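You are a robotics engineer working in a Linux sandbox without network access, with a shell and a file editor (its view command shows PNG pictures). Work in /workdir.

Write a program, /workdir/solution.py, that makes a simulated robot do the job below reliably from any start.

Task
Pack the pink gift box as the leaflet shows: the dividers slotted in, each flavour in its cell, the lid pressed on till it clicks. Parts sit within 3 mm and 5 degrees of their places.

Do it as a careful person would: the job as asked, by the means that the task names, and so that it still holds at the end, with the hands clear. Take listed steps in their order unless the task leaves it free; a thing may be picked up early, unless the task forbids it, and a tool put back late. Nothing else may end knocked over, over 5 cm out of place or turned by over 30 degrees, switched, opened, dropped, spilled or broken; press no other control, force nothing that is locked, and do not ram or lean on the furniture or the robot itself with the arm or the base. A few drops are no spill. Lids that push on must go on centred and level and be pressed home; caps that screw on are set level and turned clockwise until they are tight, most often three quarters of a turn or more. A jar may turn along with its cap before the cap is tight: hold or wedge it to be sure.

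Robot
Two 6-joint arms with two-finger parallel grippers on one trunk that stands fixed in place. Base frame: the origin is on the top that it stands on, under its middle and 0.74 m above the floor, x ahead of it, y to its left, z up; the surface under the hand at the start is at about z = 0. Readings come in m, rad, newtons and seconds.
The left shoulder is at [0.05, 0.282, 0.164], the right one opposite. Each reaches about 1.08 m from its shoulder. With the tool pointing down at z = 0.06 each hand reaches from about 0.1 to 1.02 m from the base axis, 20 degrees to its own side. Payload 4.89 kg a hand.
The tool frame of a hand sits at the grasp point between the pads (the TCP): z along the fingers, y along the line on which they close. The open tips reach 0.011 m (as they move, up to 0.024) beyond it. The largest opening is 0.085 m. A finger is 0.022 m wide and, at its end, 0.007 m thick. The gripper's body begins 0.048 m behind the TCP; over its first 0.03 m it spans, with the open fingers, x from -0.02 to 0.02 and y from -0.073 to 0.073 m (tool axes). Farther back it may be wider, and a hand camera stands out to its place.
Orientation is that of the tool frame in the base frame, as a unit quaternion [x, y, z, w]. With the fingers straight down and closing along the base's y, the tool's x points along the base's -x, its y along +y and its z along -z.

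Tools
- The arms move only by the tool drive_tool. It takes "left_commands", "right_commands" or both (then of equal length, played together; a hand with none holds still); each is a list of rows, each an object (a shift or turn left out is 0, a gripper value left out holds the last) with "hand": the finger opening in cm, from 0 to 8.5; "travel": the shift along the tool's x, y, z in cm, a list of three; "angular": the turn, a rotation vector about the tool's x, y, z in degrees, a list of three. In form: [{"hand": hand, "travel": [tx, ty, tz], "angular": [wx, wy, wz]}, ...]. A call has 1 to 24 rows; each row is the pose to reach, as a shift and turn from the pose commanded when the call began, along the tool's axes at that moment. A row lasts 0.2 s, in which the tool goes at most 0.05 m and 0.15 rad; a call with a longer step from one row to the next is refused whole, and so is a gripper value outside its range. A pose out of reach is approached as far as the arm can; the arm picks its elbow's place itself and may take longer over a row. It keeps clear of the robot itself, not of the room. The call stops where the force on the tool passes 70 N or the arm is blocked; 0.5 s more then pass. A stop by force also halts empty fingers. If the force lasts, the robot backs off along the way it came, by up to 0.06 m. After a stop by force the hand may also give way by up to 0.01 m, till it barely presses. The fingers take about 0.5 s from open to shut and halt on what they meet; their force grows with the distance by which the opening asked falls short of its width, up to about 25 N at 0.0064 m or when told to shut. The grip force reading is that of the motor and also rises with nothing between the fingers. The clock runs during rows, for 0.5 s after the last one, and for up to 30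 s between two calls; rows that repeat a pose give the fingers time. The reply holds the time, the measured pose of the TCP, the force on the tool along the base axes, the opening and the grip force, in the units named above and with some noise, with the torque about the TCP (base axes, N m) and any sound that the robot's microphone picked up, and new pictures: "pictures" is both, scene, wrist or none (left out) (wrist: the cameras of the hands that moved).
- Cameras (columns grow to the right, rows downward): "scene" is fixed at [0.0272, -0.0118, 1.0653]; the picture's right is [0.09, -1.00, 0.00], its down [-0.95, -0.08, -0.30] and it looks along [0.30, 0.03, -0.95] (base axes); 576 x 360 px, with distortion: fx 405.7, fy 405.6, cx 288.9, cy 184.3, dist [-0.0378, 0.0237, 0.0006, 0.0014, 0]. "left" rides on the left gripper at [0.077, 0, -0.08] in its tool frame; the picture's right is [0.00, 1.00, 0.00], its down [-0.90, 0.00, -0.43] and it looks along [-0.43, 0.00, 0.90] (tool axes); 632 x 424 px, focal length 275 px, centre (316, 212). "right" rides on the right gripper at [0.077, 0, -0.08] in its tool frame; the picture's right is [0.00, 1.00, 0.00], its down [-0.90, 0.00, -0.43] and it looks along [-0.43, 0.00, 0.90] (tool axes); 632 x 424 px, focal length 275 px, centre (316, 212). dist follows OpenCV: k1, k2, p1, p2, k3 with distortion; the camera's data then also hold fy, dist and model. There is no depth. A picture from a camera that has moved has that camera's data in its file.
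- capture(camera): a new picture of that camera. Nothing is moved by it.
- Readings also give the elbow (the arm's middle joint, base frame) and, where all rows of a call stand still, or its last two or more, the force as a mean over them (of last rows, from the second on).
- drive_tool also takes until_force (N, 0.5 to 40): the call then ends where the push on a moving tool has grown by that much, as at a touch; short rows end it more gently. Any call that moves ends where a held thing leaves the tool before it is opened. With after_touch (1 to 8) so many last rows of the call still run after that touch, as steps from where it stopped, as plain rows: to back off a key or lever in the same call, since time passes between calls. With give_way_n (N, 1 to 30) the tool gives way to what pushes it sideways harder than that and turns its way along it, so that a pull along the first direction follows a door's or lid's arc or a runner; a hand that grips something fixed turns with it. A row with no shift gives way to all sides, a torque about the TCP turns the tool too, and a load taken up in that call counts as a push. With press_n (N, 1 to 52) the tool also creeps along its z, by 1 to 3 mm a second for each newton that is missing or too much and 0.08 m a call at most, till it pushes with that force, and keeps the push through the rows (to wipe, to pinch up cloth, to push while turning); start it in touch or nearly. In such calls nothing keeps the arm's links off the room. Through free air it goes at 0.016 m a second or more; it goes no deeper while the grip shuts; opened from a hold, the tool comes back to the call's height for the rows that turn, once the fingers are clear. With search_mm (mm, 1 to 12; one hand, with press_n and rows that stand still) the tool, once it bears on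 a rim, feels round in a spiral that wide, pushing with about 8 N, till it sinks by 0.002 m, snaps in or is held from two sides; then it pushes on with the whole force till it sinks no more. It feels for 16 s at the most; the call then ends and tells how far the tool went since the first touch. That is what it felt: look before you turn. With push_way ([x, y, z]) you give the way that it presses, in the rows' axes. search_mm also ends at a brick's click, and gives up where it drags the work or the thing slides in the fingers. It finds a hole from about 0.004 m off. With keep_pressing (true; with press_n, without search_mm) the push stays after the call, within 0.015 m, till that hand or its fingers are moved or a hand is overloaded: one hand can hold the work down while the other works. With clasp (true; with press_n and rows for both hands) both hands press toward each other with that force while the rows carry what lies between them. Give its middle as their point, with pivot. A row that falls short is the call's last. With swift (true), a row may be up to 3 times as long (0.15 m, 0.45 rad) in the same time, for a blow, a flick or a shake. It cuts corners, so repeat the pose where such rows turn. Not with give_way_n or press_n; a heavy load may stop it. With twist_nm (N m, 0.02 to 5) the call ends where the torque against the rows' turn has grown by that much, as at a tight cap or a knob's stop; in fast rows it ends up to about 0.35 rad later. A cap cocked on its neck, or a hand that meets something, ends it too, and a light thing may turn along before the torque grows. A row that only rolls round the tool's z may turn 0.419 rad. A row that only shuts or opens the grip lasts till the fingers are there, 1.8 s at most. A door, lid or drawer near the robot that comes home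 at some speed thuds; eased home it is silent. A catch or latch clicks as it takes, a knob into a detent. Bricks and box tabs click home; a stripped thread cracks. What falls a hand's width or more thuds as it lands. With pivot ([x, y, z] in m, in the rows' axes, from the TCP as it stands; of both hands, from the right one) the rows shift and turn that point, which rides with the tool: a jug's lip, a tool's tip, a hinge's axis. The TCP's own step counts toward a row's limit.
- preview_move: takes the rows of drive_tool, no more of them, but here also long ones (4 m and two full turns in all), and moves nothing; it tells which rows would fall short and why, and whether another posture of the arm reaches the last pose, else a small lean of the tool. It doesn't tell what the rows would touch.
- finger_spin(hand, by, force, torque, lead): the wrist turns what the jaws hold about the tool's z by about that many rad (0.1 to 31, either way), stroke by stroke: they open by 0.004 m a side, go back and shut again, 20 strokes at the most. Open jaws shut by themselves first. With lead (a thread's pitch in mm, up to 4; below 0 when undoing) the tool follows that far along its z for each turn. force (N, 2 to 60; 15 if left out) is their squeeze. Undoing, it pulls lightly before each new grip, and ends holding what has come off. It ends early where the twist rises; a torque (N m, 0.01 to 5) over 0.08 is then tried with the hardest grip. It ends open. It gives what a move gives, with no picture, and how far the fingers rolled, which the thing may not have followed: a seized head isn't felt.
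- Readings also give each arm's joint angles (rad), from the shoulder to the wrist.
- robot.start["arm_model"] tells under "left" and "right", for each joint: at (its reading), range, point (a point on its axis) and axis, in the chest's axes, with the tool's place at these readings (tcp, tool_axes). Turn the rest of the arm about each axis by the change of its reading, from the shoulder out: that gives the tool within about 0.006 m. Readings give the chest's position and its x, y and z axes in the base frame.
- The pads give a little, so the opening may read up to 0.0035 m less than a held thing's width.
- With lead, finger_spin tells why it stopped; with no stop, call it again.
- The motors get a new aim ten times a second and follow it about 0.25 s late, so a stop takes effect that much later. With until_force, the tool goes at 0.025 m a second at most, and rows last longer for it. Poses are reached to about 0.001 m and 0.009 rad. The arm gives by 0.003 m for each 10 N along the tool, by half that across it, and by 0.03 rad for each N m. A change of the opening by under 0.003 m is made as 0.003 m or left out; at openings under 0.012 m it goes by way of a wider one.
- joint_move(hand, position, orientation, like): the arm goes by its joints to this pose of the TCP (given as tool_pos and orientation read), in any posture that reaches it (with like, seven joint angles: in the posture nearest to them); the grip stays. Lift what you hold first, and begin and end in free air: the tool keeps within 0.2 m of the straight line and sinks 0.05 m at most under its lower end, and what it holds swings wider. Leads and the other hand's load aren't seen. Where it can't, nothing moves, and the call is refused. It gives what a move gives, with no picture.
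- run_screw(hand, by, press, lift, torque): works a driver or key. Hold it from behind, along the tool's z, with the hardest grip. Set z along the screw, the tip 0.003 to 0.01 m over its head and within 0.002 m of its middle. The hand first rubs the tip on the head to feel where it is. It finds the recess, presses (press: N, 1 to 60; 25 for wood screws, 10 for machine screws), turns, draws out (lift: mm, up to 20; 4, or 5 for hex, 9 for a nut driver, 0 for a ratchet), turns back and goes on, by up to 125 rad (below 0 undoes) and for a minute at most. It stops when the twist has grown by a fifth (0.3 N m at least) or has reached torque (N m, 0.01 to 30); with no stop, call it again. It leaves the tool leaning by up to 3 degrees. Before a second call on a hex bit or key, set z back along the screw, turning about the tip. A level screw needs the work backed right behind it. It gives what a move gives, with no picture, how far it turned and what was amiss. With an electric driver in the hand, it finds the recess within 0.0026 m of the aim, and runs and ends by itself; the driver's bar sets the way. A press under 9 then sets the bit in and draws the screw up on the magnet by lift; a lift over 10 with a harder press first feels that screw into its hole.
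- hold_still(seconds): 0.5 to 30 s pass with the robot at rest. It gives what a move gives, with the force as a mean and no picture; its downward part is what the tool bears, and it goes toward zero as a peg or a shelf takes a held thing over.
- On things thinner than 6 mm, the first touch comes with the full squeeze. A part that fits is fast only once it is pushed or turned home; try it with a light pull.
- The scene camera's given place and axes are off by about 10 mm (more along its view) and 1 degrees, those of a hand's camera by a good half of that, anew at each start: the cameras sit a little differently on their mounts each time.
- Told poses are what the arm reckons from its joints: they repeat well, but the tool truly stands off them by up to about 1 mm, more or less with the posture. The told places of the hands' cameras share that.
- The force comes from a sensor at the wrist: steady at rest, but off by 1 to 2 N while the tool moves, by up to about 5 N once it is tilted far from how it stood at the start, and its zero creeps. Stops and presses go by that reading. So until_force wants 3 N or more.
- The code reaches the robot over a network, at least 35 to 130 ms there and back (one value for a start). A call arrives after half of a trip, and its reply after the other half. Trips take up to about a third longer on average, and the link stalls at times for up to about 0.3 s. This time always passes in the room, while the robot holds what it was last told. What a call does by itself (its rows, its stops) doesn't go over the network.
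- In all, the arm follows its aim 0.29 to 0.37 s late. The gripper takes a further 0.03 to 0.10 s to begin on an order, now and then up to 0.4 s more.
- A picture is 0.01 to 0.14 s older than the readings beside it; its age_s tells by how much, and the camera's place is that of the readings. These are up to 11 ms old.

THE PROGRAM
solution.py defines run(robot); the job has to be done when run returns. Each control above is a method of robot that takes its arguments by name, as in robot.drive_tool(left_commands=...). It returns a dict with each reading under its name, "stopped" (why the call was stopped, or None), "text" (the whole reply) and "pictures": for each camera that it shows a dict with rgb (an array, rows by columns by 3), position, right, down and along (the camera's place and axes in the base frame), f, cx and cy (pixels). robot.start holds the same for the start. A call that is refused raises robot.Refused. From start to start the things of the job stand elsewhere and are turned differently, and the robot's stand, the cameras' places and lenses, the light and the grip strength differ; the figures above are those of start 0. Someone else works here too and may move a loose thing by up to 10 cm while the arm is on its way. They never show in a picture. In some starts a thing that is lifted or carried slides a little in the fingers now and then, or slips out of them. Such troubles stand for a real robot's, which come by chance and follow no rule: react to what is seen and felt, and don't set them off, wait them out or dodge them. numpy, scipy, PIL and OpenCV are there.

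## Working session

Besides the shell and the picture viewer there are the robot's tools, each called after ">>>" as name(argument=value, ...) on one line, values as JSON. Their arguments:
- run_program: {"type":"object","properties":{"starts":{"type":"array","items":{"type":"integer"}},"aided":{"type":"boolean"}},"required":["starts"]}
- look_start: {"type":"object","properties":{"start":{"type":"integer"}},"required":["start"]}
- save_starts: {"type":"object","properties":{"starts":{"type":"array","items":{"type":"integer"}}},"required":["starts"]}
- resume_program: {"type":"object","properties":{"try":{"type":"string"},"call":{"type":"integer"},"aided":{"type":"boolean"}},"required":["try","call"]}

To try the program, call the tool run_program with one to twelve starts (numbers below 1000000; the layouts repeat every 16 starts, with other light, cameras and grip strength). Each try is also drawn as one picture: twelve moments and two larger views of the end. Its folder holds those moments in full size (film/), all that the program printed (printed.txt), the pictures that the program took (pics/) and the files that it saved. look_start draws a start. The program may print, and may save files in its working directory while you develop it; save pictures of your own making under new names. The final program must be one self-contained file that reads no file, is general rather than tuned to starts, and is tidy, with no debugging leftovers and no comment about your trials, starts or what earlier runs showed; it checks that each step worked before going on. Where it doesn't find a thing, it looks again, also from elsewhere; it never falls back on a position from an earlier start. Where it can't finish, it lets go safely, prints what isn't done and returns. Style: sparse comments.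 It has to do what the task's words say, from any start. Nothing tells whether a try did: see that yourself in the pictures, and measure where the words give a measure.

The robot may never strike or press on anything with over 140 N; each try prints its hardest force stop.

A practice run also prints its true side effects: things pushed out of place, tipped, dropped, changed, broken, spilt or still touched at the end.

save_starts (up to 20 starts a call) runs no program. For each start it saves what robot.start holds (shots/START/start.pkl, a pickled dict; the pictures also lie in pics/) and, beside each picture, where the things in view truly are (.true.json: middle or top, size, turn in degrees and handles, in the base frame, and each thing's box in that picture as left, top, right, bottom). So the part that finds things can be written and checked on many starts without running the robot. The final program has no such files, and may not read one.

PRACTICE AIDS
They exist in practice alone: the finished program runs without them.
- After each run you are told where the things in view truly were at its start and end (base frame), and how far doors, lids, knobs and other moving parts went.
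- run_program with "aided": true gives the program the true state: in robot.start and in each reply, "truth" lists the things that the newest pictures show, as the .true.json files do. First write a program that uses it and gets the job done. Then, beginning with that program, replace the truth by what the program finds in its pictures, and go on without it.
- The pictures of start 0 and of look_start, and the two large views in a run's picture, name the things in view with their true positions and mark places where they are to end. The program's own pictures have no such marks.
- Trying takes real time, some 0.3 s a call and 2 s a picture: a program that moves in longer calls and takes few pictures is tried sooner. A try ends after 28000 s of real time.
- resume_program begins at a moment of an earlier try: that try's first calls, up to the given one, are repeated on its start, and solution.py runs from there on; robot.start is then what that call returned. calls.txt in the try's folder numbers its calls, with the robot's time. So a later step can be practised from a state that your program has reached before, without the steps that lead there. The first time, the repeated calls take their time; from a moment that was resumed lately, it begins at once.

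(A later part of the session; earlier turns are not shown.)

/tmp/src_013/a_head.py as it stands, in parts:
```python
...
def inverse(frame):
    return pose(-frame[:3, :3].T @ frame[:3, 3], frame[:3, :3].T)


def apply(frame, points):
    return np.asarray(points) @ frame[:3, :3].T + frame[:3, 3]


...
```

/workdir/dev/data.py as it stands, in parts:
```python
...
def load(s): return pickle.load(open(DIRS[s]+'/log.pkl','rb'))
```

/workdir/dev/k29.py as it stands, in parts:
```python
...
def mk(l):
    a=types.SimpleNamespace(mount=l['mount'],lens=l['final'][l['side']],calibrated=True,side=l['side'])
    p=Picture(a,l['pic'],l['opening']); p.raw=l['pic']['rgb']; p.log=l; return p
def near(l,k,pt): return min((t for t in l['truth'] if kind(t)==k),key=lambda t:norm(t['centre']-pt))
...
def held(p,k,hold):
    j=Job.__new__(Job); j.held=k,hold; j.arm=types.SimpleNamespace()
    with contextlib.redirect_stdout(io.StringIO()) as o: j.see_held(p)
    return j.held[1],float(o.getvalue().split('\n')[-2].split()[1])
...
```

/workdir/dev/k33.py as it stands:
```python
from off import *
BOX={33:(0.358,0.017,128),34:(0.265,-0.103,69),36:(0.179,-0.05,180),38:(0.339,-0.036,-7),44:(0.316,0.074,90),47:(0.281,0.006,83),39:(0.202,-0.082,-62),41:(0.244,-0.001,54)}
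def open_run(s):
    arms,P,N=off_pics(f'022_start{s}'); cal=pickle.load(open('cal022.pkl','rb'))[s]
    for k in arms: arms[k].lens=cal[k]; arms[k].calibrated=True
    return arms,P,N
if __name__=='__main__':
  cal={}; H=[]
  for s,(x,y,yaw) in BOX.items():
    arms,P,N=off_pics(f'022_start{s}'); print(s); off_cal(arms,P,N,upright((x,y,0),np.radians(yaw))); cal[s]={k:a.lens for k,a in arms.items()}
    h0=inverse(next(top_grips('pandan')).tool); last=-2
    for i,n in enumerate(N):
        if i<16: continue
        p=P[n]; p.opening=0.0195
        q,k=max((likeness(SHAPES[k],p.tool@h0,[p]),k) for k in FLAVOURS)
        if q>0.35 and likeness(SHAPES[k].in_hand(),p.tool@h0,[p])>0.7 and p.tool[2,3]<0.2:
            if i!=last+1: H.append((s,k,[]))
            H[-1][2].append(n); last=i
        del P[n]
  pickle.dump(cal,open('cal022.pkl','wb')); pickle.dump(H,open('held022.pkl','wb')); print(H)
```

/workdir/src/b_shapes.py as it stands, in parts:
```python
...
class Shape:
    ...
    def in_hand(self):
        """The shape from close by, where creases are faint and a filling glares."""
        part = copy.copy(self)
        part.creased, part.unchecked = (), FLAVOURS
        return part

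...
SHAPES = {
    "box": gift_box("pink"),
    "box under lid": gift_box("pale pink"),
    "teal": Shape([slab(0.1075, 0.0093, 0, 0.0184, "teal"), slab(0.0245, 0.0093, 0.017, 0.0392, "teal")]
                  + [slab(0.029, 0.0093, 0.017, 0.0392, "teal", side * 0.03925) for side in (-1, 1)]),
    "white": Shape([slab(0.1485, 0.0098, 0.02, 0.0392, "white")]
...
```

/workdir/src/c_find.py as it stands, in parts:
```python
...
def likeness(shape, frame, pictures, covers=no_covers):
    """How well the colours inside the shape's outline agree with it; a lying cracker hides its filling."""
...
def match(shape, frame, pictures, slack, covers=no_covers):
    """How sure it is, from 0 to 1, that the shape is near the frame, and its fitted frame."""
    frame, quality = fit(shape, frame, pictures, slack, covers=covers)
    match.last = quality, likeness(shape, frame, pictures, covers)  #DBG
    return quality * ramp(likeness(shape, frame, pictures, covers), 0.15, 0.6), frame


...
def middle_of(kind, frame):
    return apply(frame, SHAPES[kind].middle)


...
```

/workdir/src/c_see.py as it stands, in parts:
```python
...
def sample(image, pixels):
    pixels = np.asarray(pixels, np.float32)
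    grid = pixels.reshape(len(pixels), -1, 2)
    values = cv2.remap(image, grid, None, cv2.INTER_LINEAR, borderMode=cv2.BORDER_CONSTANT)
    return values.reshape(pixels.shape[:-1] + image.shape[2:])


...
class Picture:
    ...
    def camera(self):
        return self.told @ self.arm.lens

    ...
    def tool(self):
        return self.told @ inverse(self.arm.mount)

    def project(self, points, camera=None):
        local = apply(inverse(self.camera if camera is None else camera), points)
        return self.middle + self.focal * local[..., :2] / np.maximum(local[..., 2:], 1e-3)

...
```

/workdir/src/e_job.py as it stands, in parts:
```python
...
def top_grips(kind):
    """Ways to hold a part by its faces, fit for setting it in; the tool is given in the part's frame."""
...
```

View /tmp/a.png

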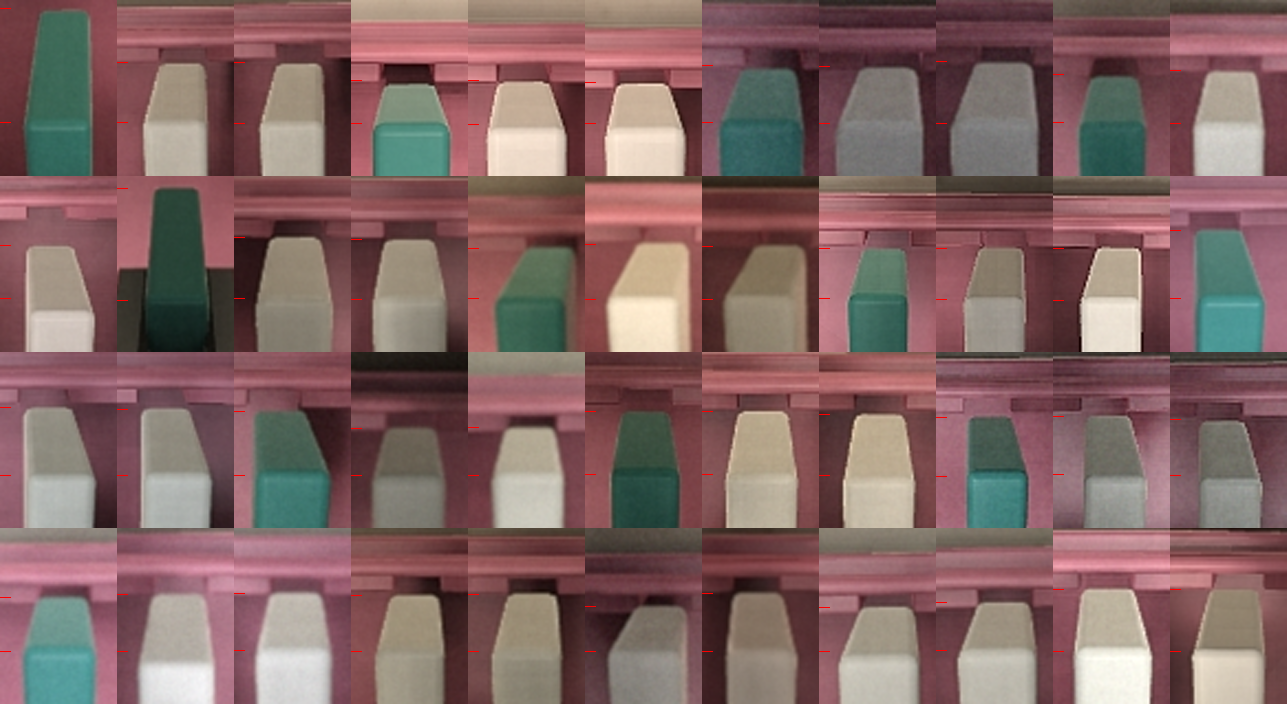

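```bash
cd /workdir/dev && cat > k37.py <<'EOF'
from k33 import *
import k35,k29
def all_cases():
    if os.path.exists('div2.pkl'): return pickle.load(open('div2.pkl','rb'))
    out=[]
    for c in k35.D:
        if c['k']=='lid': continue
        Q=list(map(k29.mk,c['bring'])); h0=Q[0].log['held'][1]
        for p in Q:
            t=k29.near(p.log,c['k'],middle_of(c['k'],p.tool@h0))
            if c['how']!='hand_over' or 1: out.append(dict(name=c['run'][4:]+'/%d'%c['i'],k=c['k'],l=p.log,h0=h0,tilt=t['tilt']))
    for s in BOX:
        arms,P,N=open_run(s)
        for n in N[16:]:
            if n>(430 if s in(33,39) else 200): break
            p=P[n]; p.opening=0.009
            if not 0.07<p.tool[2,3]<0.16: continue
            for k in ('teal','white'):
                hs=[inverse(g.tool) for g in top_grips(k)]
                if likeness(SHAPES[k],p.tool@hs[0],[p])<0.5: continue
                q,h=max(((match(SHAPES[k].in_hand(),p.tool@h,[p],(0.002,0.001,0.004,0,0.006,0.01))[0]-0.03*i/5,h) for i,h in enumerate(hs)),key=lambda a:a[0])
                if q>0.6:
                    shot=json.load(open(glob.glob(f'/workdir/runs/022_start{s}/pics/{n:03d}_*t.json')[0])); shot['rgb']=p.raw
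                    out.append(dict(name=f's{s}/{n}',k=k,h0=h,tilt=-1,l=dict(pic=shot,opening=0.009,side=p.arm.side,mount=p.arm.mount,final={p.arm.side:p.arm.lens})))
    pickle.dump(out,open('div2.pkl','wb')); return out
A=all_cases()
for a in A: a['p']=k29.mk(a['l'])
if __name__=='__main__':
  for a in A:
    p,k=a['p'],a['k']; sh=SHAPES[k]; h,q=k29.held(p,k,a['h0']); F=p.tool@h
    s=np.sign(apply(inverse(F),p.camera[:3,3])[0]); c=p.project(apply(F,(s*sh.size[0]/2,0,sh.top)))
    offs=np.arange(-12,20.1,0.5); prof=np.mean([sample(p.rgb,(c+np.c_[0*offs+d,offs])[None])[0] for d in range(-8,9)],0); lg=np.log(prof+0.02)
    out=''
    for w in ((-1,0,1),(0,0,1),(-0.6,0,1),(-1,1,0)):
        g=(lg[6:]-lg[:-6])@w; i=g.argmax(); rest=g[np.abs(np.arange(len(g))-i)>8].max(); out+=' | %5.1f %.3f %4.1f'%(offs[3:-3][i],g[i],g[i]/max(rest,1e-3))
    print(a['name'].ljust(12),k[0],a['tilt'],out)
EOF
python k37.py | awk 'NR%2==0' | cut -c1-100
```

```text
start10/18   t 0  |   3.5 0.150  1.7 |  -0.5 0.140  8.0 |  -2.5 0.103  3.0 |   3.5 0.163  2.7
start10/24   w 0  |  -1.0 0.068  7.9 |   0.0 0.196 20.4 |  -1.0 0.118 16.6 |  -1.0 0.027  4.7
start10/35   w 0  |  -1.5 0.071 11.7 |  -0.5 0.205 20.9 |  -1.0 0.123 27.5 |  -1.5 0.026  5.3
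start13/18   t 1  |  -1.5 0.343  4.2 |   1.5 0.145 13.0 |  -1.0 0.194  7.4 |  -1.5 0.325  3.8
start13/24   w 0  |   1.0 0.061 10.1 |   1.0 0.222 10.0 |   1.0 0.125 11.9 |   1.0 0.027 13.5
start13/30   w 0  |   0.5 0.055  5.6 |   1.0 0.204 22.4 |   1.0 0.114 14.9 |   0.5 0.023  5.8
start3/18    t 1  |  -2.5 0.258  5.5 |   0.5 0.122  7.8 |  -2.5 0.144 14.6 |  -2.5 0.241  5.1
start3/24    w 0  |  -2.5 0.040  2.9 |  -2.0 0.091 11.2 |  -2.5 0.060  7.5 |  -2.5 0.022  3.0
start3/30    w 1  |  -1.5 0.050 10.1 |  -2.0 0.086 86.5 |  -1.5 0.064 15.2 |  -2.5 0.027  2.8
start8/18    t 0  |  -1.5 0.257  4.0 |   1.5 0.046  2.4 |  -1.0 0.127  5.2 |  -1.5 0.240  3.1
start8/24    w 1  |  -1.0 0.066  4.4 |  -0.5 0.203  7.1 |  -0.5 0.120  6.8 |  -1.5 0.030  6.9
start8/38    w 2  |   5.5 0.068 12.2 |   6.0 0.292 35.3 |   6.0 0.157 32.2 |   6.0 0.026 10.4
start0/20    t 0  |  -2.5 0.087  1.5 |  -3.0 0.025  1.5 |  -3.0 0.059  4.4 |   3.0 0.064  1.4
start0/26    w 0  |  -0.5 0.036  3.5 |   1.5 0.038  1.9 |   1.0 0.035  2.5 |  -1.5 0.018  2.4
start0/32    w 1  |  -1.0 0.051  9.3 |  -1.0 0.087 61.6 |  -1.0 0.065 65.5 |  -2.0 0.024  5.3
start11/18   t 1  |   0.5 0.223  4.0 |   3.5 0.106 13.2 |   0.5 0.096  4.9 |   0.5 0.211  3.1
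start11/24   w 0  |  -1.0 0.091  9.9 |  -1.0 0.260 12.1 |  -1.0 0.159 11.2 |  -1.5 0.033  5.7
start11/30   w 0  |  -2.0 0.081  9.0 |  -2.0 0.227 14.6 |  -2.0 0.139 22.3 |  -2.0 0.027  3.4
start14/18   t 1  |  -2.0 0.244  6.4 |   0.5 0.095 95.1 |  -1.5 0.106 17.9 |  -2.0 0.228  5.7
start14/24   w 0  |  -1.0 0.100 14.1 |  -0.5 0.270 38.4 |  -1.0 0.167 40.3 |  -1.0 0.038  9.0
start14/32   w 0  |  -2.0 0.084 10.4 |  -1.0 0.294 159.4 |  -2.0 0.167 10.1 |  -2.0 0.033 10.4
start2/18    t 1  |  -0.5 0.185  1.5 |   1.0 0.214 22.8 |   0.0 0.176  4.0 |  -1.0 0.153  1.3
start2/24    w 0  |   0.0 0.064  5.4 |   0.5 0.241 11.8 |   0.5 0.134  9.8 |  -0.5 0.025  9.2
start2/30    w 0  |  -1.5 0.075  4.4 |  -1.5 0.250  7.8 |  -1.5 0.145  6.3 |  -1.5 0.030  6.0
start4/18    t 0  |  -3.0 0.304  8.3 |  -1.0 0.283 46.1 |  -2.0 0.250 10.1 |  -3.0 0.266  6.8
start4/24    w 0  |  -0.5 0.084  6.9 |   0.5 0.246  4.6 |   0.0 0.143  4.2 |  -1.0 0.043 10.3
start4/30    w 0  |  -1.0 0.064  8.3 |  -0.5 0.162 14.9 |  -0.5 0.103 15.2 |  -1.0 0.023  4.0
start5/18    t 1  |  -3.0 0.299 11.0 |   0.5 0.164 164.4 |  -2.5 0.156  6.5 |  -3.0 0.267  8.9
start5/24    w 0  |  -0.5 0.055  6.2 |   0.5 0.111 10.1 |   0.0 0.076 18.0 |  -1.5 0.020  3.1
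start5/30    w 1  |   1.0 0.054  7.7 |   1.5 0.140 15.9 |   1.0 0.087 11.4 |   1.0 0.021  6.9
start7/18    t 0  |  -3.5 0.428 11.4 |  -1.5 0.448 14.4 |  -2.5 0.354 22.8 |  -3.5 0.378 10.2
start7/24    w 0  |   0.5 0.063  6.2 |   1.5 0.341 54.5 |   1.5 0.165 19.2 |  -0.5 0.025  2.9
start7/30    w 0  |   0.5 0.064  5.5 |   1.5 0.313  9.4 |   1.5 0.159  7.8 |   0.5 0.026  2.8
start9/18    t 0  |  -2.0 0.218  3.1 |   1.0 0.117 15.4 |  -1.5 0.147  6.2 |  -2.0 0.199  2.7
start9/29    w 2  |   4.5 0.046  4.7 |   5.0 0.220  6.0 |   5.0 0.115  6.2 |   5.0 0.019  3.8
start9/35    w 0  |  -1.0 0.045  6.0 |   0.0 0.159  8.7 |  -0.5 0.089  5.5 |  -1.5 0.018 10.4
start12/18   t 0  |  -1.0 0.293 11.9 |   1.0 0.238 78.3 |  -0.5 0.241 26.2 |  -1.0 0.257 11.2
start12/24   w 1  |  -1.5 0.054  5.1 |   0.0 0.088  9.6 |  -0.5 0.063  4.7 |  -2.0 0.020  3.7
start12/35   w 0  |  -1.0 0.053  5.3 |  -1.5 0.054  9.9 |  -1.0 0.053  5.5 |  -1.0 0.024  5.7
start15/18   t 0  |  -2.0 0.256  6.4 |   0.0 0.178  9.2 |  -2.0 0.199  8.0 |  -2.0 0.211  5.4
start15/24   w 0  |  -1.0 0.062  4.6 |   0.0 0.181  4.5 |   0.0 0.104  3.7 |  -1.0 0.033  5.3
start15/38   w 0  |  -1.0 0.063  5.0 |  -1.0 0.163 68.4 |  -1.0 0.103 12.5 |  -1.5 0.028  3.2
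start2/20    t 1  |  -2.5 0.458 16.0 |  -0.5 0.271  3.1 |  -1.5 0.293 19.0 |  -2.5 0.420 13.4
start2/30    w 0  |   1.0 0.054  3.7 |   2.0 0.203 10.4 |   1.5 0.112  4.9 |   0.0 0.021  3.6
start2/41    w 1  |  -1.5 0.073  5.0 |  -1.0 0.237  9.4 |  -1.0 0.137  8.2 |  -2.0 0.031  4.7
start6/18    t 1  |   2.0 0.119  1.3 |  -3.0 0.201  9.3 |  -4.5 0.120  3.2 |   2.0 0.112  1.7
start6/24    w 0  |  -2.0 0.067  3.2 |  -1.0 0.276 11.0 |  -1.0 0.148  8.9 |  -2.0 0.029  4.1
start6/35    w 0  |  -1.0 0.097 19.9 |  -0.5 0.445 10.1 |  -0.5 0.232 12.6 |  -1.0 0.036 10.4
s33/144      t -1  |  -4.0 0.305 10.1 |  -2.0 0.095  6.0 |  -3.5 0.199 20.1 |  -4.0 0.271  7.6
s33/182      w -1  |  -1.0 0.041  4.1 |   0.0 0.059 37.7 |   0.0 0.047  6.1 |  -1.0 0.016  4.0
s33/215      w -1  |  -4.0 0.006  2.1 |  -4.0 0.016  1.3 |  -4.0 0.010  1.9 |  -4.0 0.004  2.1
s33/230      w -1  |  10.5 0.041  2.7 |  10.5 0.079  4.5 |  10.5 0.056  5.5 |  10.5 0.016  3.0
s33/304      w -1  |  18.5 0.033  5.0 |  18.5 0.083  8.2 |  18.5 0.053  8.3 |  17.5 0.009  2.9
s33/409      w -1  |  -0.5 0.064  6.3 |   0.0 0.203  5.0 |  -0.5 0.119  5.7 |   0.5 0.019  2.5
s33/421      w -1  |  -0.5 0.034  2.7 |   0.0 0.076 31.4 |   0.0 0.051  8.4 |  -2.0 0.010  1.0
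s34/96       t -1  |   0.0 0.232  4.1 |   2.0 0.168 18.9 |   0.5 0.181 10.1 |   0.0 0.203  3.5
s34/124      w -1  |   8.0 0.007  2.2 |  -7.0 0.008  1.2 |   7.5 0.005  1.0 |   8.0 0.004  1.5
s34/140      w -1  |   0.0 0.078  7.7 |   1.0 0.243 13.1 |   0.5 0.138  7.8 |  -1.0 0.043  7.0
s34/179      w -1  |  -1.0 0.072  8.0 |  -0.5 0.224  7.5 |  -1.0 0.132  5.1 |  -2.0 0.031  6.9
s36/90       t -1  |  -4.0 0.272  8.6 |  -1.0 0.235 11.1 |  -3.0 0.214  6.9 |  -4.0 0.236  7.6
s36/125      w -1  | -10.5 0.002  1.1 |  10.0 0.015  1.2 |  10.0 0.006  1.1 |   7.0 0.003  1.7
s36/140      w -1  |  -2.0 0.067  5.3 |  -1.0 0.339  5.4 |  -1.5 0.172  4.3 |  -3.0 0.029  8.3
s36/165      w -1  |  -6.5 0.004  4.3 |   3.5 0.007  1.4 |  -6.5 0.004  3.0 |   8.5 0.001  1.1
s36/182      w -1  |   0.0 0.055  5.0 |   0.5 0.128 12.3 |   0.5 0.083 10.1 |   0.0 0.021  4.2
s38/88       t -1  |   0.0 0.541 42.8 |   2.0 0.134  5.1 |   0.5 0.290 15.1 |   0.0 0.498 44.7
s38/138      w -1  |   1.0 0.052  6.6 |   2.0 0.238 64.7 |   2.0 0.126 35.7 |   1.0 0.017  5.6
s38/182      w -1  |  -0.5 0.079  8.9 |  -0.5 0.300  8.3 |  -0.5 0.168  8.5 |  -0.5 0.029  9.1
s44/89       t -1  |  -3.0 0.284 13.2 |  -1.0 0.239 114.6 |  -2.0 0.218 15.7 |  -3.0 0.257 12.6
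s44/117      w -1  |   0.0 0.087 17.0 |   0.0 0.228 23.1 |   0.0 0.143 25.5 |   0.0 0.019 13.1
s44/133      w -1  |  -0.5 0.044  9.1 |   0.0 0.106 30.9 |   0.0 0.069 20.7 |  -1.0 0.018  5.4
s44/159      w -1  |   8.5 0.052  3.6 |   0.5 0.143  1.0 |   8.5 0.086  1.4 |   8.0 0.017  5.3
s44/173      w -1  |  -1.5 0.050 34.7 |  -0.5 0.053  5.3 |  -1.0 0.050 11.0 |  -1.5 0.021  9.4
s44/191      w -1  |  -6.0 0.244  5.6 |  -5.0 0.774 30.0 |  -5.5 0.428 25.8 |  -6.0 0.322  7.1
s47/92       t -1  |  -3.0 0.302 10.3 |  -1.0 0.248 20.8 |  -2.5 0.244 11.9 |  -3.0 0.256  9.1
s47/141      w -1  |  -0.5 0.065  7.8 |   0.5 0.185 37.1 |  -0.5 0.110  6.5 |  -1.0 0.028  4.4
s47/185      w -1  |   0.5 0.057  7.8 |   1.5 0.126 58.5 |   1.5 0.083 16.2 |   0.5 0.022  6.5
s39/96       t -1  |  -1.5 0.380 13.0 |   0.5 0.307 13.1 |  -1.0 0.305 11.9 |  -1.5 0.336 10.6
s39/135      w -1  |  -0.5 0.252 22.6 |  -0.5 0.538 14.3 |  -0.5 0.367 25.0 |  -0.5 0.353 21.5
s39/203      w -1  |  -1.5 0.044  7.7 |  -0.5 0.195 195.2 |  -0.5 0.103 102.9 |  -2.5 0.018  3.1
s39/221      w -1  |  -5.0 0.002  1.9 |  -1.0 -0.000 -0.3 | -10.5 -0.000 -0.1 |  -7.0 0.004  3.9
s39/242      w -1  |   7.5 0.035  5.6 |   7.5 0.111 13.6 |   7.5 0.066  9.3 |   7.0 0.008  1.8
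s39/324      w -1  |   8.0 0.034  3.4 |   8.0 0.124 12.2 |   8.0 0.070  9.0 |   7.0 0.010  2.0
s39/354      w -1  |  11.0 0.057  1.1 |  11.0 0.175 10.3 |  11.0 0.105  3.1 |  -9.0 0.062  1.0
s39/365      w -1  |  -2.0 0.012  1.5 |  -2.0 0.033  1.1 |  -2.0 0.020  1.2 |  12.5 0.006  1.4
s39/377      w -1  |  -4.5 0.041  3.9 |  -3.5 0.124 123.7 |  -3.5 0.074 61.4 |  -4.5 0.021  5.9
s41/93       t -1  |  -3.0 0.242  2.3 |   0.0 0.190 15.7 |  -2.0 0.179  8.3 |  -3.0 0.218  1.9
s41/123      w -1  |   0.5 0.100 12.8 |   0.5 0.229  5.8 |   0.5 0.151  7.4 |   0.5 0.050  8.6
s41/139      w -1  |  -1.5 0.107 17.6 |  -0.5 0.334 13.2 |  -1.5 0.198  6.8 |  -1.5 0.041 33.6
s41/170      w -1  |  17.5 0.005  1.2 |  17.5 0.027  1.7 |  17.5 0.014  1.8 |  -4.5 0.008  1.5
s41/185      w -1  |  -0.5 0.079  6.9 |   0.0 0.275 17.8 |   0.0 0.157 16.2 |  -0.5 0.035  6.0
```

```bash
cd /workdir && ls && wc -l src/* && cat build.sh && cat src/a_head.py src/b_shapes.py
```

```text
__pycache__
build.sh
dev
final_v1.py
pics
runs
shots
solution.py
src
start0
summ.py
   76 src/a_head.py
  103 src/b_shapes.py
  225 src/c_find.py
  216 src/c_see.py
  257 src/d_arm.py
  735 src/e_job.py
 1612 total
#!/bin/bash
cd /workdir
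if [ "$1" = final ]; then cat src/a_head.py src/b_shapes.py src/c_see.py src/c_find.py src/d_arm.py src/e_job.py | grep -v '#DBG$' > solution.py
else cat src/a_head.py src/b_shapes.py src/c_see.py src/c_find.py src/d_arm.py src/e_job.py dev/wrap.py > solution.py; fi
python -m py_compile solution.py && wc -l solution.py
"""Packs the pink gift box: teal divider, white dividers, crackers by flavour, lid."""
import collections
import copy
import itertools

import cv2
import numpy as np
from scipy import ndimage
from scipy.spatial.transform import Rotation

X, Y, Z = np.eye(3)


class Trouble(Exception):
    """A step could not be done."""


def spin(axis, angle):
    return Rotation.from_rotvec(np.asarray(axis, float) * angle).as_matrix()


def pose(position=(0, 0, 0), axes=np.eye(3)):
    out = np.eye(4)
    out[:3, :3], out[:3, 3] = axes, position
    return out


def shift(x=0.0, y=0.0, z=0.0):
    return pose((x, y, z))


def turn(axis, angle):
    return pose(axes=spin(axis, angle))


def upright(position, yaw):
    return pose(position, spin(Z, yaw))


def pointing_down(position, yaw, lean=0.0):
    return upright(position, yaw) @ turn(Y, np.pi + lean)


def inverse(frame):
    return pose(-frame[:3, :3].T @ frame[:3, 3], frame[:3, :3].T)


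def apply(frame, points):
    return np.asarray(points) @ frame[:3, :3].T + frame[:3, 3]


def yaw_of(frame):
    return np.arctan2(frame[1, 0], frame[0, 0])


def rotvec(frame):
    return Rotation.from_matrix(frame[:3, :3]).as_rotvec()


def norm(vectors):
    return np.linalg.norm(vectors, axis=-1)


def unit(vectors):
    return vectors / np.maximum(norm(vectors), 1e-12)[..., None]


def gap(a, b):
    """Distance and angle between two frames."""
    return norm(a[:3, 3] - b[:3, 3]), norm(rotvec(inverse(a) @ b))


def blend(a, b, share):
    return pose(a[:3, 3] + share * (b[:3, 3] - a[:3, 3]), a[:3, :3] @ spin(rotvec(inverse(a) @ b), share))


# ---------------------------------------------------------------- the parts

def corners(low, high):
    return np.array(list(itertools.product(*zip(low, high))))


def slab(length, width, bottom, top, stuff, x=0.0, y=0.0):
    return (x - length / 2, y - width / 2, bottom), (x + length / 2, y + width / 2, top), stuff


class Shape:
    """A part as a union of blocks; x runs along it and z points up from the middle of its foot.

    creased lists the axes whose faces stand out from their neighbours when they are uppermost.
    """

    def __init__(self, blocks, spacing=0.003, creased=()):
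        self.creased, self.hidden, self.unchecked = creased, -1.0, ()
        self.low, self.high = (np.array([item[i] for item in blocks]) for i in (0, 1))
        names = [item[2] for item in blocks]
        self.stuff = np.array(names + [""])
        self.rank = np.array([len(names) - names.index(name) for name in names] + [0])
        self.size = self.high.max(0) - self.low.min(0)
        self.top = self.high[:, 2].max()
        self.corners = corners(self.low.min(0), self.high.max(0))
        self.middle = self.corners.mean(0)
        points, tangents = [], []
        for low, high, name in zip(self.low, self.high, names):
            for a, b in itertools.combinations(corners(low, high), 2):
                along, length = unit(b - a), norm(b - a)
                if np.count_nonzero(along) == 1 and length > 0.004 and name not in FLAVOURS:
                    count, inset = max(6, round(length / spacing)), min(0.003, 0.35 * length) * along
                    points += list(np.linspace(a + inset, b - inset, count))
                    tangents += [along] * count
        self.points, self.tangents = np.array(points), np.array(tangents)

    def above(self, height):
        """The shape without what a rack or the box hides."""
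        part, kept = copy.copy(self), self.points[:, 2] > height
        part.points, part.tangents, part.hidden = self.points[kept], self.tangents[kept], height
        return part

    def in_hand(self):
        """The shape from close by, where creases are faint and a filling glares."""
        part = copy.copy(self)
        part.creased, part.unchecked = (), FLAVOURS
        return part

    def cast(self, eye, rays):
        """The first block that each ray meets (-1 for none), the axis of the face it meets, and how far off."""
        rays = np.where(np.abs(rays) < 1e-9, 1e-9, rays)[:, None]
        first, second = (self.low - eye) / rays, (self.high - eye) / rays
        entry = np.minimum(first, second)
        far = np.where((entry.max(2) < np.maximum(first, second).min(2)) & (entry.max(2) > 0), entry.max(2), np.inf)
        hit, rows = far.argmin(1), np.arange(len(far))
        return np.where(np.isfinite(far.min(1)), hit, -1), entry[rows, hit].argmax(1), far.min(1)


def biscuit(side):
    return slab(0.0587, 0.0048, 0.0014, 0.0601, "biscuit", y=side * 0.0079)


def cracker(flavour):
    filling = [slab(0.0566 - 2 * a, 0.011, 0.002 + b, 0.0586 - b, flavour) for a, b in ((0, 0.006), (0.002, 0.002), (0.006, 0))]
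    return Shape([biscuit(-1), biscuit(1)] + filling, creased=(0, 2))


def gift_box(stuff):
    return Shape([slab(0.156, 0.1151, 0.042, 0.045, stuff), slab(0.1641, 0.1231, 0.0321, 0.0328, stuff),
                  slab(0.1537, 0.1127, 0, 0.042, stuff)], spacing=0.005)


FLAVOURS = ("pandan", "vanilla", "chocolate")
SHAPES = {
    "box": gift_box("pink"),
    "box under lid": gift_box("pale pink"),
    "teal": Shape([slab(0.1075, 0.0093, 0, 0.0184, "teal"), slab(0.0245, 0.0093, 0.017, 0.0392, "teal")]
                  + [slab(0.029, 0.0093, 0.017, 0.0392, "teal", side * 0.03925) for side in (-1, 1)]),
    "white": Shape([slab(0.1485, 0.0098, 0.02, 0.0392, "white")]
                   + [slab(0.0685, 0.0098, 0, 0.022, "white", side * 0.04) for side in (-1, 1)], creased=(0, 1, 2)),
    "lid": Shape([slab(0.0583, 0.0113, 0.0406, 0.0623, "pink")], spacing=0.002),
    **{flavour: cracker(flavour) for flavour in FLAVOURS}}
BULK = {"box": (0.164, 0.123, 0.046), "teal": (0.108, 0.01, 0.04), "white": (0.149, 0.01, 0.04),
        "lid": (0.163, 0.122, 0.04), **dict.fromkeys(FLAVOURS, (0.061, 0.022, 0.061))}


def symmetries(kind):
    """The turns that leave a part as it is."""
    centre = shift(*SHAPES[kind].middle)
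    return [centre @ turn(Y, quarter * np.pi / 2) @ turn(Z, flip) @ inverse(centre)
            for quarter in range(4 if kind in FLAVOURS else 1) for flip in (0, np.pi)]


# The leaflet's steps, each with the part's place in the box's frame.
FLOOR, RIM, LID_SEAT = 0.004, 0.046, 0.034
FROM_ABOVE = (("vanilla", "chocolate"), ("chocolate", "pandan"), ("pandan", "vanilla"))
STEPS = ([("teal", upright((0, 0, FLOOR), np.pi / 2))]
         + [("white", shift(0, side * 0.0185, FLOOR)) for side in (-1, 1)]
         + [(flavour, shift(0.0765 * (row.index(flavour) - 0.5), 0.037 * (1 - number), FLOOR))
            for flavour in FLAVOURS for number, row in enumerate(FROM_ABOVE) if flavour in row]
         + [("lid", shift(z=LID_SEAT))])
```

```bash
cd /workdir && cat src/c_see.py
```

```text
# ---------------------------------------------------------------- seeing

TABLE_TINT = np.array([1.0, 0.96, 0.87], np.float32)
HUES = {"pink": (353, 17, 0.2), "pale pink": (357, 19, 0.06), "teal": (158, 33, 0.11), "pandan": (95, 27, 0.22),
        "vanilla": (56, 11, 0.3), "biscuit": (35, 9, 0.38), "chocolate": (12, 16, 0.14)}
RACK_HUE = 34
EDGE_TINTS = {"pink": (1, -1.04, 0), "pale pink": (2.5, -2.6, 0), "teal": (-1.4, 1, 0.5)}


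def told_camera(shot):
    return pose(shot["position"], Rotation.from_matrix(np.c_[shot["right"], shot["down"], shot["along"]]).as_matrix())


def ramp(value, low, high):
    return np.clip((value - low) / (high - low), 0, 1)


def sample(image, pixels):
    pixels = np.asarray(pixels, np.float32)
    grid = pixels.reshape(len(pixels), -1, 2)
    values = cv2.remap(image, grid, None, cv2.INTER_LINEAR, borderMode=cv2.BORDER_CONSTANT)
    return values.reshape(pixels.shape[:-1] + image.shape[2:])


def gripper_corners(opening):
    half, reach = opening / 2, finger_reach(opening)
    solids = [corners((-0.038, -0.04, -0.1), (0.038, 0.04, -0.066))]
    for side in ([1, 1, 1], [1, -1, 1]):
        pad = corners((-0.011, half, reach - 0.04), (0.011, half + 0.011, reach - 0.001))
        link = corners((-0.014, half - 0.001, reach - 0.06), (0.014, half + 0.023, reach - 0.034))
        root = corners((-0.02, 0.008, -0.09), (0.02, 0.045 + 0.35 * half, -0.07))
        solids += [np.vstack([pad, link]) * side, np.vstack([link, root]) * side]
    return solids


class Picture:
    """One picture of a hand camera, with its colours taken relative to the table's."""

    def __init__(self, arm, shot, opening):
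        self.arm, self.told, self.opening = arm, told_camera(shot), opening
        self.focal, self.middle = shot["f"], np.array([shot["cx"], shot["cy"]]) - 0.5
        rgb = cv2.GaussianBlur(shot["rgb"].astype(np.float32), (0, 0), 0.7)
        few = rgb[::4, ::4].reshape(-1, 3)
        pale = few[(few.min(1) > 0.62 * few.max(1)) & (few.max(1) > 0.5 * np.percentile(few.max(1), 90))]
        self.rgb = rgb / np.median(pale if len(pale) > 200 else few, 0) * TABLE_TINT
        self.maps = {}

    @property
    def camera(self):
        return self.told @ self.arm.lens

    @property
    def tool(self):
        return self.told @ inverse(self.arm.mount)

    def project(self, points, camera=None):
        local = apply(inverse(self.camera if camera is None else camera), points)
        return self.middle + self.focal * local[..., :2] / np.maximum(local[..., 2:], 1e-3)

    def rays(self, pixels):
        flat = (pixels - self.middle) / self.focal
        return np.concatenate([flat, np.ones_like(flat[..., :1])], -1) @ self.camera[:3, :3].T

    def colour(self, name):
        """How much each pixel looks like the named stuff, from 0 to 1."""
        if name not in self.maps:
            hue, strength, light = cv2.split(cv2.cvtColor(self.rgb, cv2.COLOR_RGB2HSV))
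            if name == "white":
                likeness = ramp(strength, 0.3, 0.2) * ramp(light, 0.3, 0.45)
            else:
                middle, spread, least = HUES[name]
                off = np.abs((hue - middle + 180) % 360 - 180)
                likeness = ramp(off, spread + 3, spread - 3) * ramp(strength, least - 0.06, least + 0.06) * ramp(light, 0.08, 0.14)
                if name == "chocolate":
                    likeness *= ramp(light, 0.9, 0.7) * ramp(strength, 0.8, 0.66)
            self.maps[name] = likeness.astype(np.float32)
        return self.maps[name]

    def brightness(self):
        """High where a pixel is lighter and less yellow than the table."""
        return 3 * np.clip(self.rgb[..., 2], 0.75, 1.15) + 3 * np.clip(self.rgb[..., 2] - self.rgb[..., 0], -0.15, 0)

    def baked(self):
        """High on biscuit, which is lighter than the wooden racks."""
        return self.colour("biscuit") * ramp(self.rgb[..., 0], 0.4, 1.0)

    def open_view(self, covers=()):
        """1 where neither the gripper nor one of the covers (corner points) is in the way."""
        mask = np.ones(self.rgb.shape[:2], np.uint8)
        for points in [apply(self.tool, solid) for solid in gripper_corners(self.opening)] + list(covers):
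            outline = cv2.convexHull(np.clip(self.project(points), -5000, 5000).round().astype(np.int32))
            cv2.fillConvexPoly(mask, outline, 0)
        margin = 5 if self.arm.calibrated else 41
        return cv2.erode(mask, np.ones((margin, margin), np.uint8)).astype(np.float32)

    def shows(self, point):
        return sample(self.open_view(), self.project(point[None]))[0] > 0.99

    def edges(self, shape, frame, mask):
        """Points on the shape's visible edges, their outward normals in the picture, and what lies inside."""
        points = apply(frame, shape.points)
        pixels = self.project(points)
        along = self.project(points + 0.001 * shape.tangents @ frame[:3, :3].T) - pixels
        normals = unit(along) @ [[0, 1], [-1, 0]]
        eye = apply(inverse(frame), self.camera[:3, 3])
        (a, a_face, a_far), (b, b_face, b_far) = (
            shape.cast(eye, self.rays(pixels + side * normals) @ frame[:3, :3]) for side in (-0.6, 0.6))
        depth = apply(inverse(self.camera), points)[:, 2]
        uppermost = np.abs(frame[2, :3]).argmax()
        a_top, b_top = a_face == uppermost, b_face == uppermost
        swap = (shape.rank[b] > shape.rank[a]) | ((shape.rank[b] == shape.rank[a]) & b_top & ~a_top)
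        normals[swap] *= -1
        inner, on_top = np.where(swap, b, a), np.where(swap, b_top, a_top)
        differ = (shape.stuff[a] != shape.stuff[b]) | ((uppermost in shape.creased) & (a_top != b_top))
        seen = np.maximum(a_far, b_far) > depth - 0.002
        keep = differ & seen & (inner >= 0) & (sample(mask, pixels) > 0.99)
        keep &= norm(along) > 0.25 * self.focal * 0.001 / np.abs(depth)
        return shape.points[keep], pixels[keep], normals[keep], shape.stuff[inner[keep]], on_top[keep]

    def faces(self, shape, frame, mask):
        """Pixels that the shape should fill, with the stuff at each."""
        outline = self.project(apply(frame, shape.corners))
        low, high = np.maximum(outline.min(0), 0), np.minimum(outline.max(0), mask.shape[::-1])
        pixels = low + np.random.default_rng(0).random((700, 2)) * np.maximum(high - low, 0)
        eye, rays = apply(inverse(frame), self.camera[:3, 3]), self.rays(pixels) @ frame[:3, :3]
        hit, _, far = shape.cast(eye, rays)
        keep = (hit >= 0) & (eye[2] + np.minimum(far, 9) * rays[:, 2] > shape.hidden) & (sample(mask, pixels) > 0.99)
        return pixels[keep], shape.stuff[hit[keep]]

    def snap_to_edges(self, shape, frame, mask, reach):
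        """For each visible edge point: where the picture shows it along its normal, and how clearly."""
        points, pixels, normals, stuff, on_top = self.edges(shape, frame, mask)
        if not len(points):
            return points, pixels, normals, np.zeros(0)
        offsets = np.arange(-reach - 2.5, reach + 2.6, 0.5)
        lines = pixels[:, None] + offsets[:, None] * normals[:, None]
        sideways = (normals @ [[0, 1], [-1, 0]])[:, None]
        profile = np.mean([sample(self.rgb, lines + step * sideways) for step in (-2, -1, 0, 1, 2)], 0)
        change = profile[:, 6:-4] - profile[:, 4:-6]
        slope = norm(change)
        fits = sample(mask, lines)[:, 10:] * sample(mask, lines)[:, :-10]
        for name in set(stuff):
            mine = stuff == name
            if name in EDGE_TINTS:
                slope[mine] = np.maximum(-change[mine] @ EDGE_TINTS[name], 0)
            like = sample(self.colour(name), lines[mine])
            inside, outside = np.maximum(like[:, :-10], like[:, 2:-8]), np.minimum(like[:, 10:], like[:, 8:-2])
            top, darker = on_top[mine, None], change[mine][..., 2 if name == "white" else 0] < 0
            by_colour = ramp(inside - outside, 0, 0.6)
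            if name == "white":
                fits[mine] *= inside * np.where(top & ~darker, 0.25, 1)
            elif name == "biscuit":
                fits[mine] *= np.maximum(by_colour, 0.8 * inside * (top & darker))
            else:
                fits[mine] *= by_colour
        merit = fits * slope / (slope + np.where(stuff == "white", 0.02, 0.06)[:, None])
        at = np.argmax(merit * (1 - 0.3 * (offsets[5:-5] / reach) ** 2), 1)
        rows = np.arange(len(at))
        clear = merit[rows, at]
        for _ in range(3):
            at = np.clip(at, 1, slope.shape[1] - 2)
            at = at - 1 + np.argmax([slope[rows, at - 1], slope[rows, at], slope[rows, at + 1]], 0)
        clear *= (at > 0) & (at < slope.shape[1] - 1)
        at = np.clip(at, 1, slope.shape[1] - 2)
        before, peak, after = (slope[rows, at + step] for step in (-1, 0, 1))
        fine = np.clip(0.5 * (after - before) / np.maximum(2 * peak - before - after, 1e-6), -1, 1)
        return points, pixels + (offsets[5:-5][at] + 0.5 * fine)[:, None] * normals, normals, clear


def nudge(change):
    return pose(change[:3], Rotation.from_rotvec(change[3:6]).as_matrix())


def no_covers(picture):
    return ()


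def fit(shape, frame, pictures, slack, reaches=(8, 5, 3, 2), covers=no_covers, calibrate=False):
    """Moves the frame till the shape's edges lie on those in the pictures.

    slack holds the expected error along and about the frame's axes; covers gives what hides the shape in a
    picture. With calibrate the camera's mount is solved too. Returns the frame and the share of visible edge
    points that were found where they belong.
    """
    spread = np.r_[slack, np.array([0.006, 0.006, 0.012, 0.01, 0.01, 0.01]) * calibrate]
    free = np.flatnonzero(spread)
    change, start, arm = np.zeros(12), frame, pictures[0].arm
    lens = arm.lens
    masks = [picture.open_view(covers(picture)) for picture in pictures]
    for reach in reaches:
        found = [picture.snap_to_edges(shape, frame, mask, reach) for picture, mask in zip(pictures, masks)]
        clear = np.concatenate([edge[3] for edge in found])
        if len(clear) < min(12, len(free)):
            return start, 0.0

        def misses(trial):
            moved, bent = start @ nudge(trial), lens @ nudge(trial[6:])
            return np.concatenate([
                np.sum((picture.project(apply(moved, points), picture.told @ bent if calibrate else None)
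                        - pixels) * normals, 1) for picture, (points, pixels, normals, _) in zip(pictures, found)])

        miss = misses(change)
        slopes = np.stack([(misses(change + 1e-5 * np.eye(12)[i]) - miss) / 1e-5 for i in free], 1)
        step = np.zeros(len(free))
        for scale in (reach, reach / 2, reach / 3, reach / 4, reach / 4):
            weights = clear ** 2 / (1 + ((miss + slopes @ step) / scale) ** 2) ** 2
            step = -np.linalg.solve(slopes.T * weights @ slopes + np.diag(spread[free] ** -2.0),
                                    slopes.T @ (weights * miss) + change[free] / spread[free] ** 2)
        change[free] += step
        frame = start @ nudge(change)
        if calibrate:
            arm.lens = lens @ nudge(change[6:])
    fit.last = (found, miss + slopes @ step, clear, slopes, weights)  #DBG
    return frame, float(np.mean(ramp(clear, 0.15, 0.45) * ramp(np.abs(miss + slopes @ step), 1.6, 0.8)))
```

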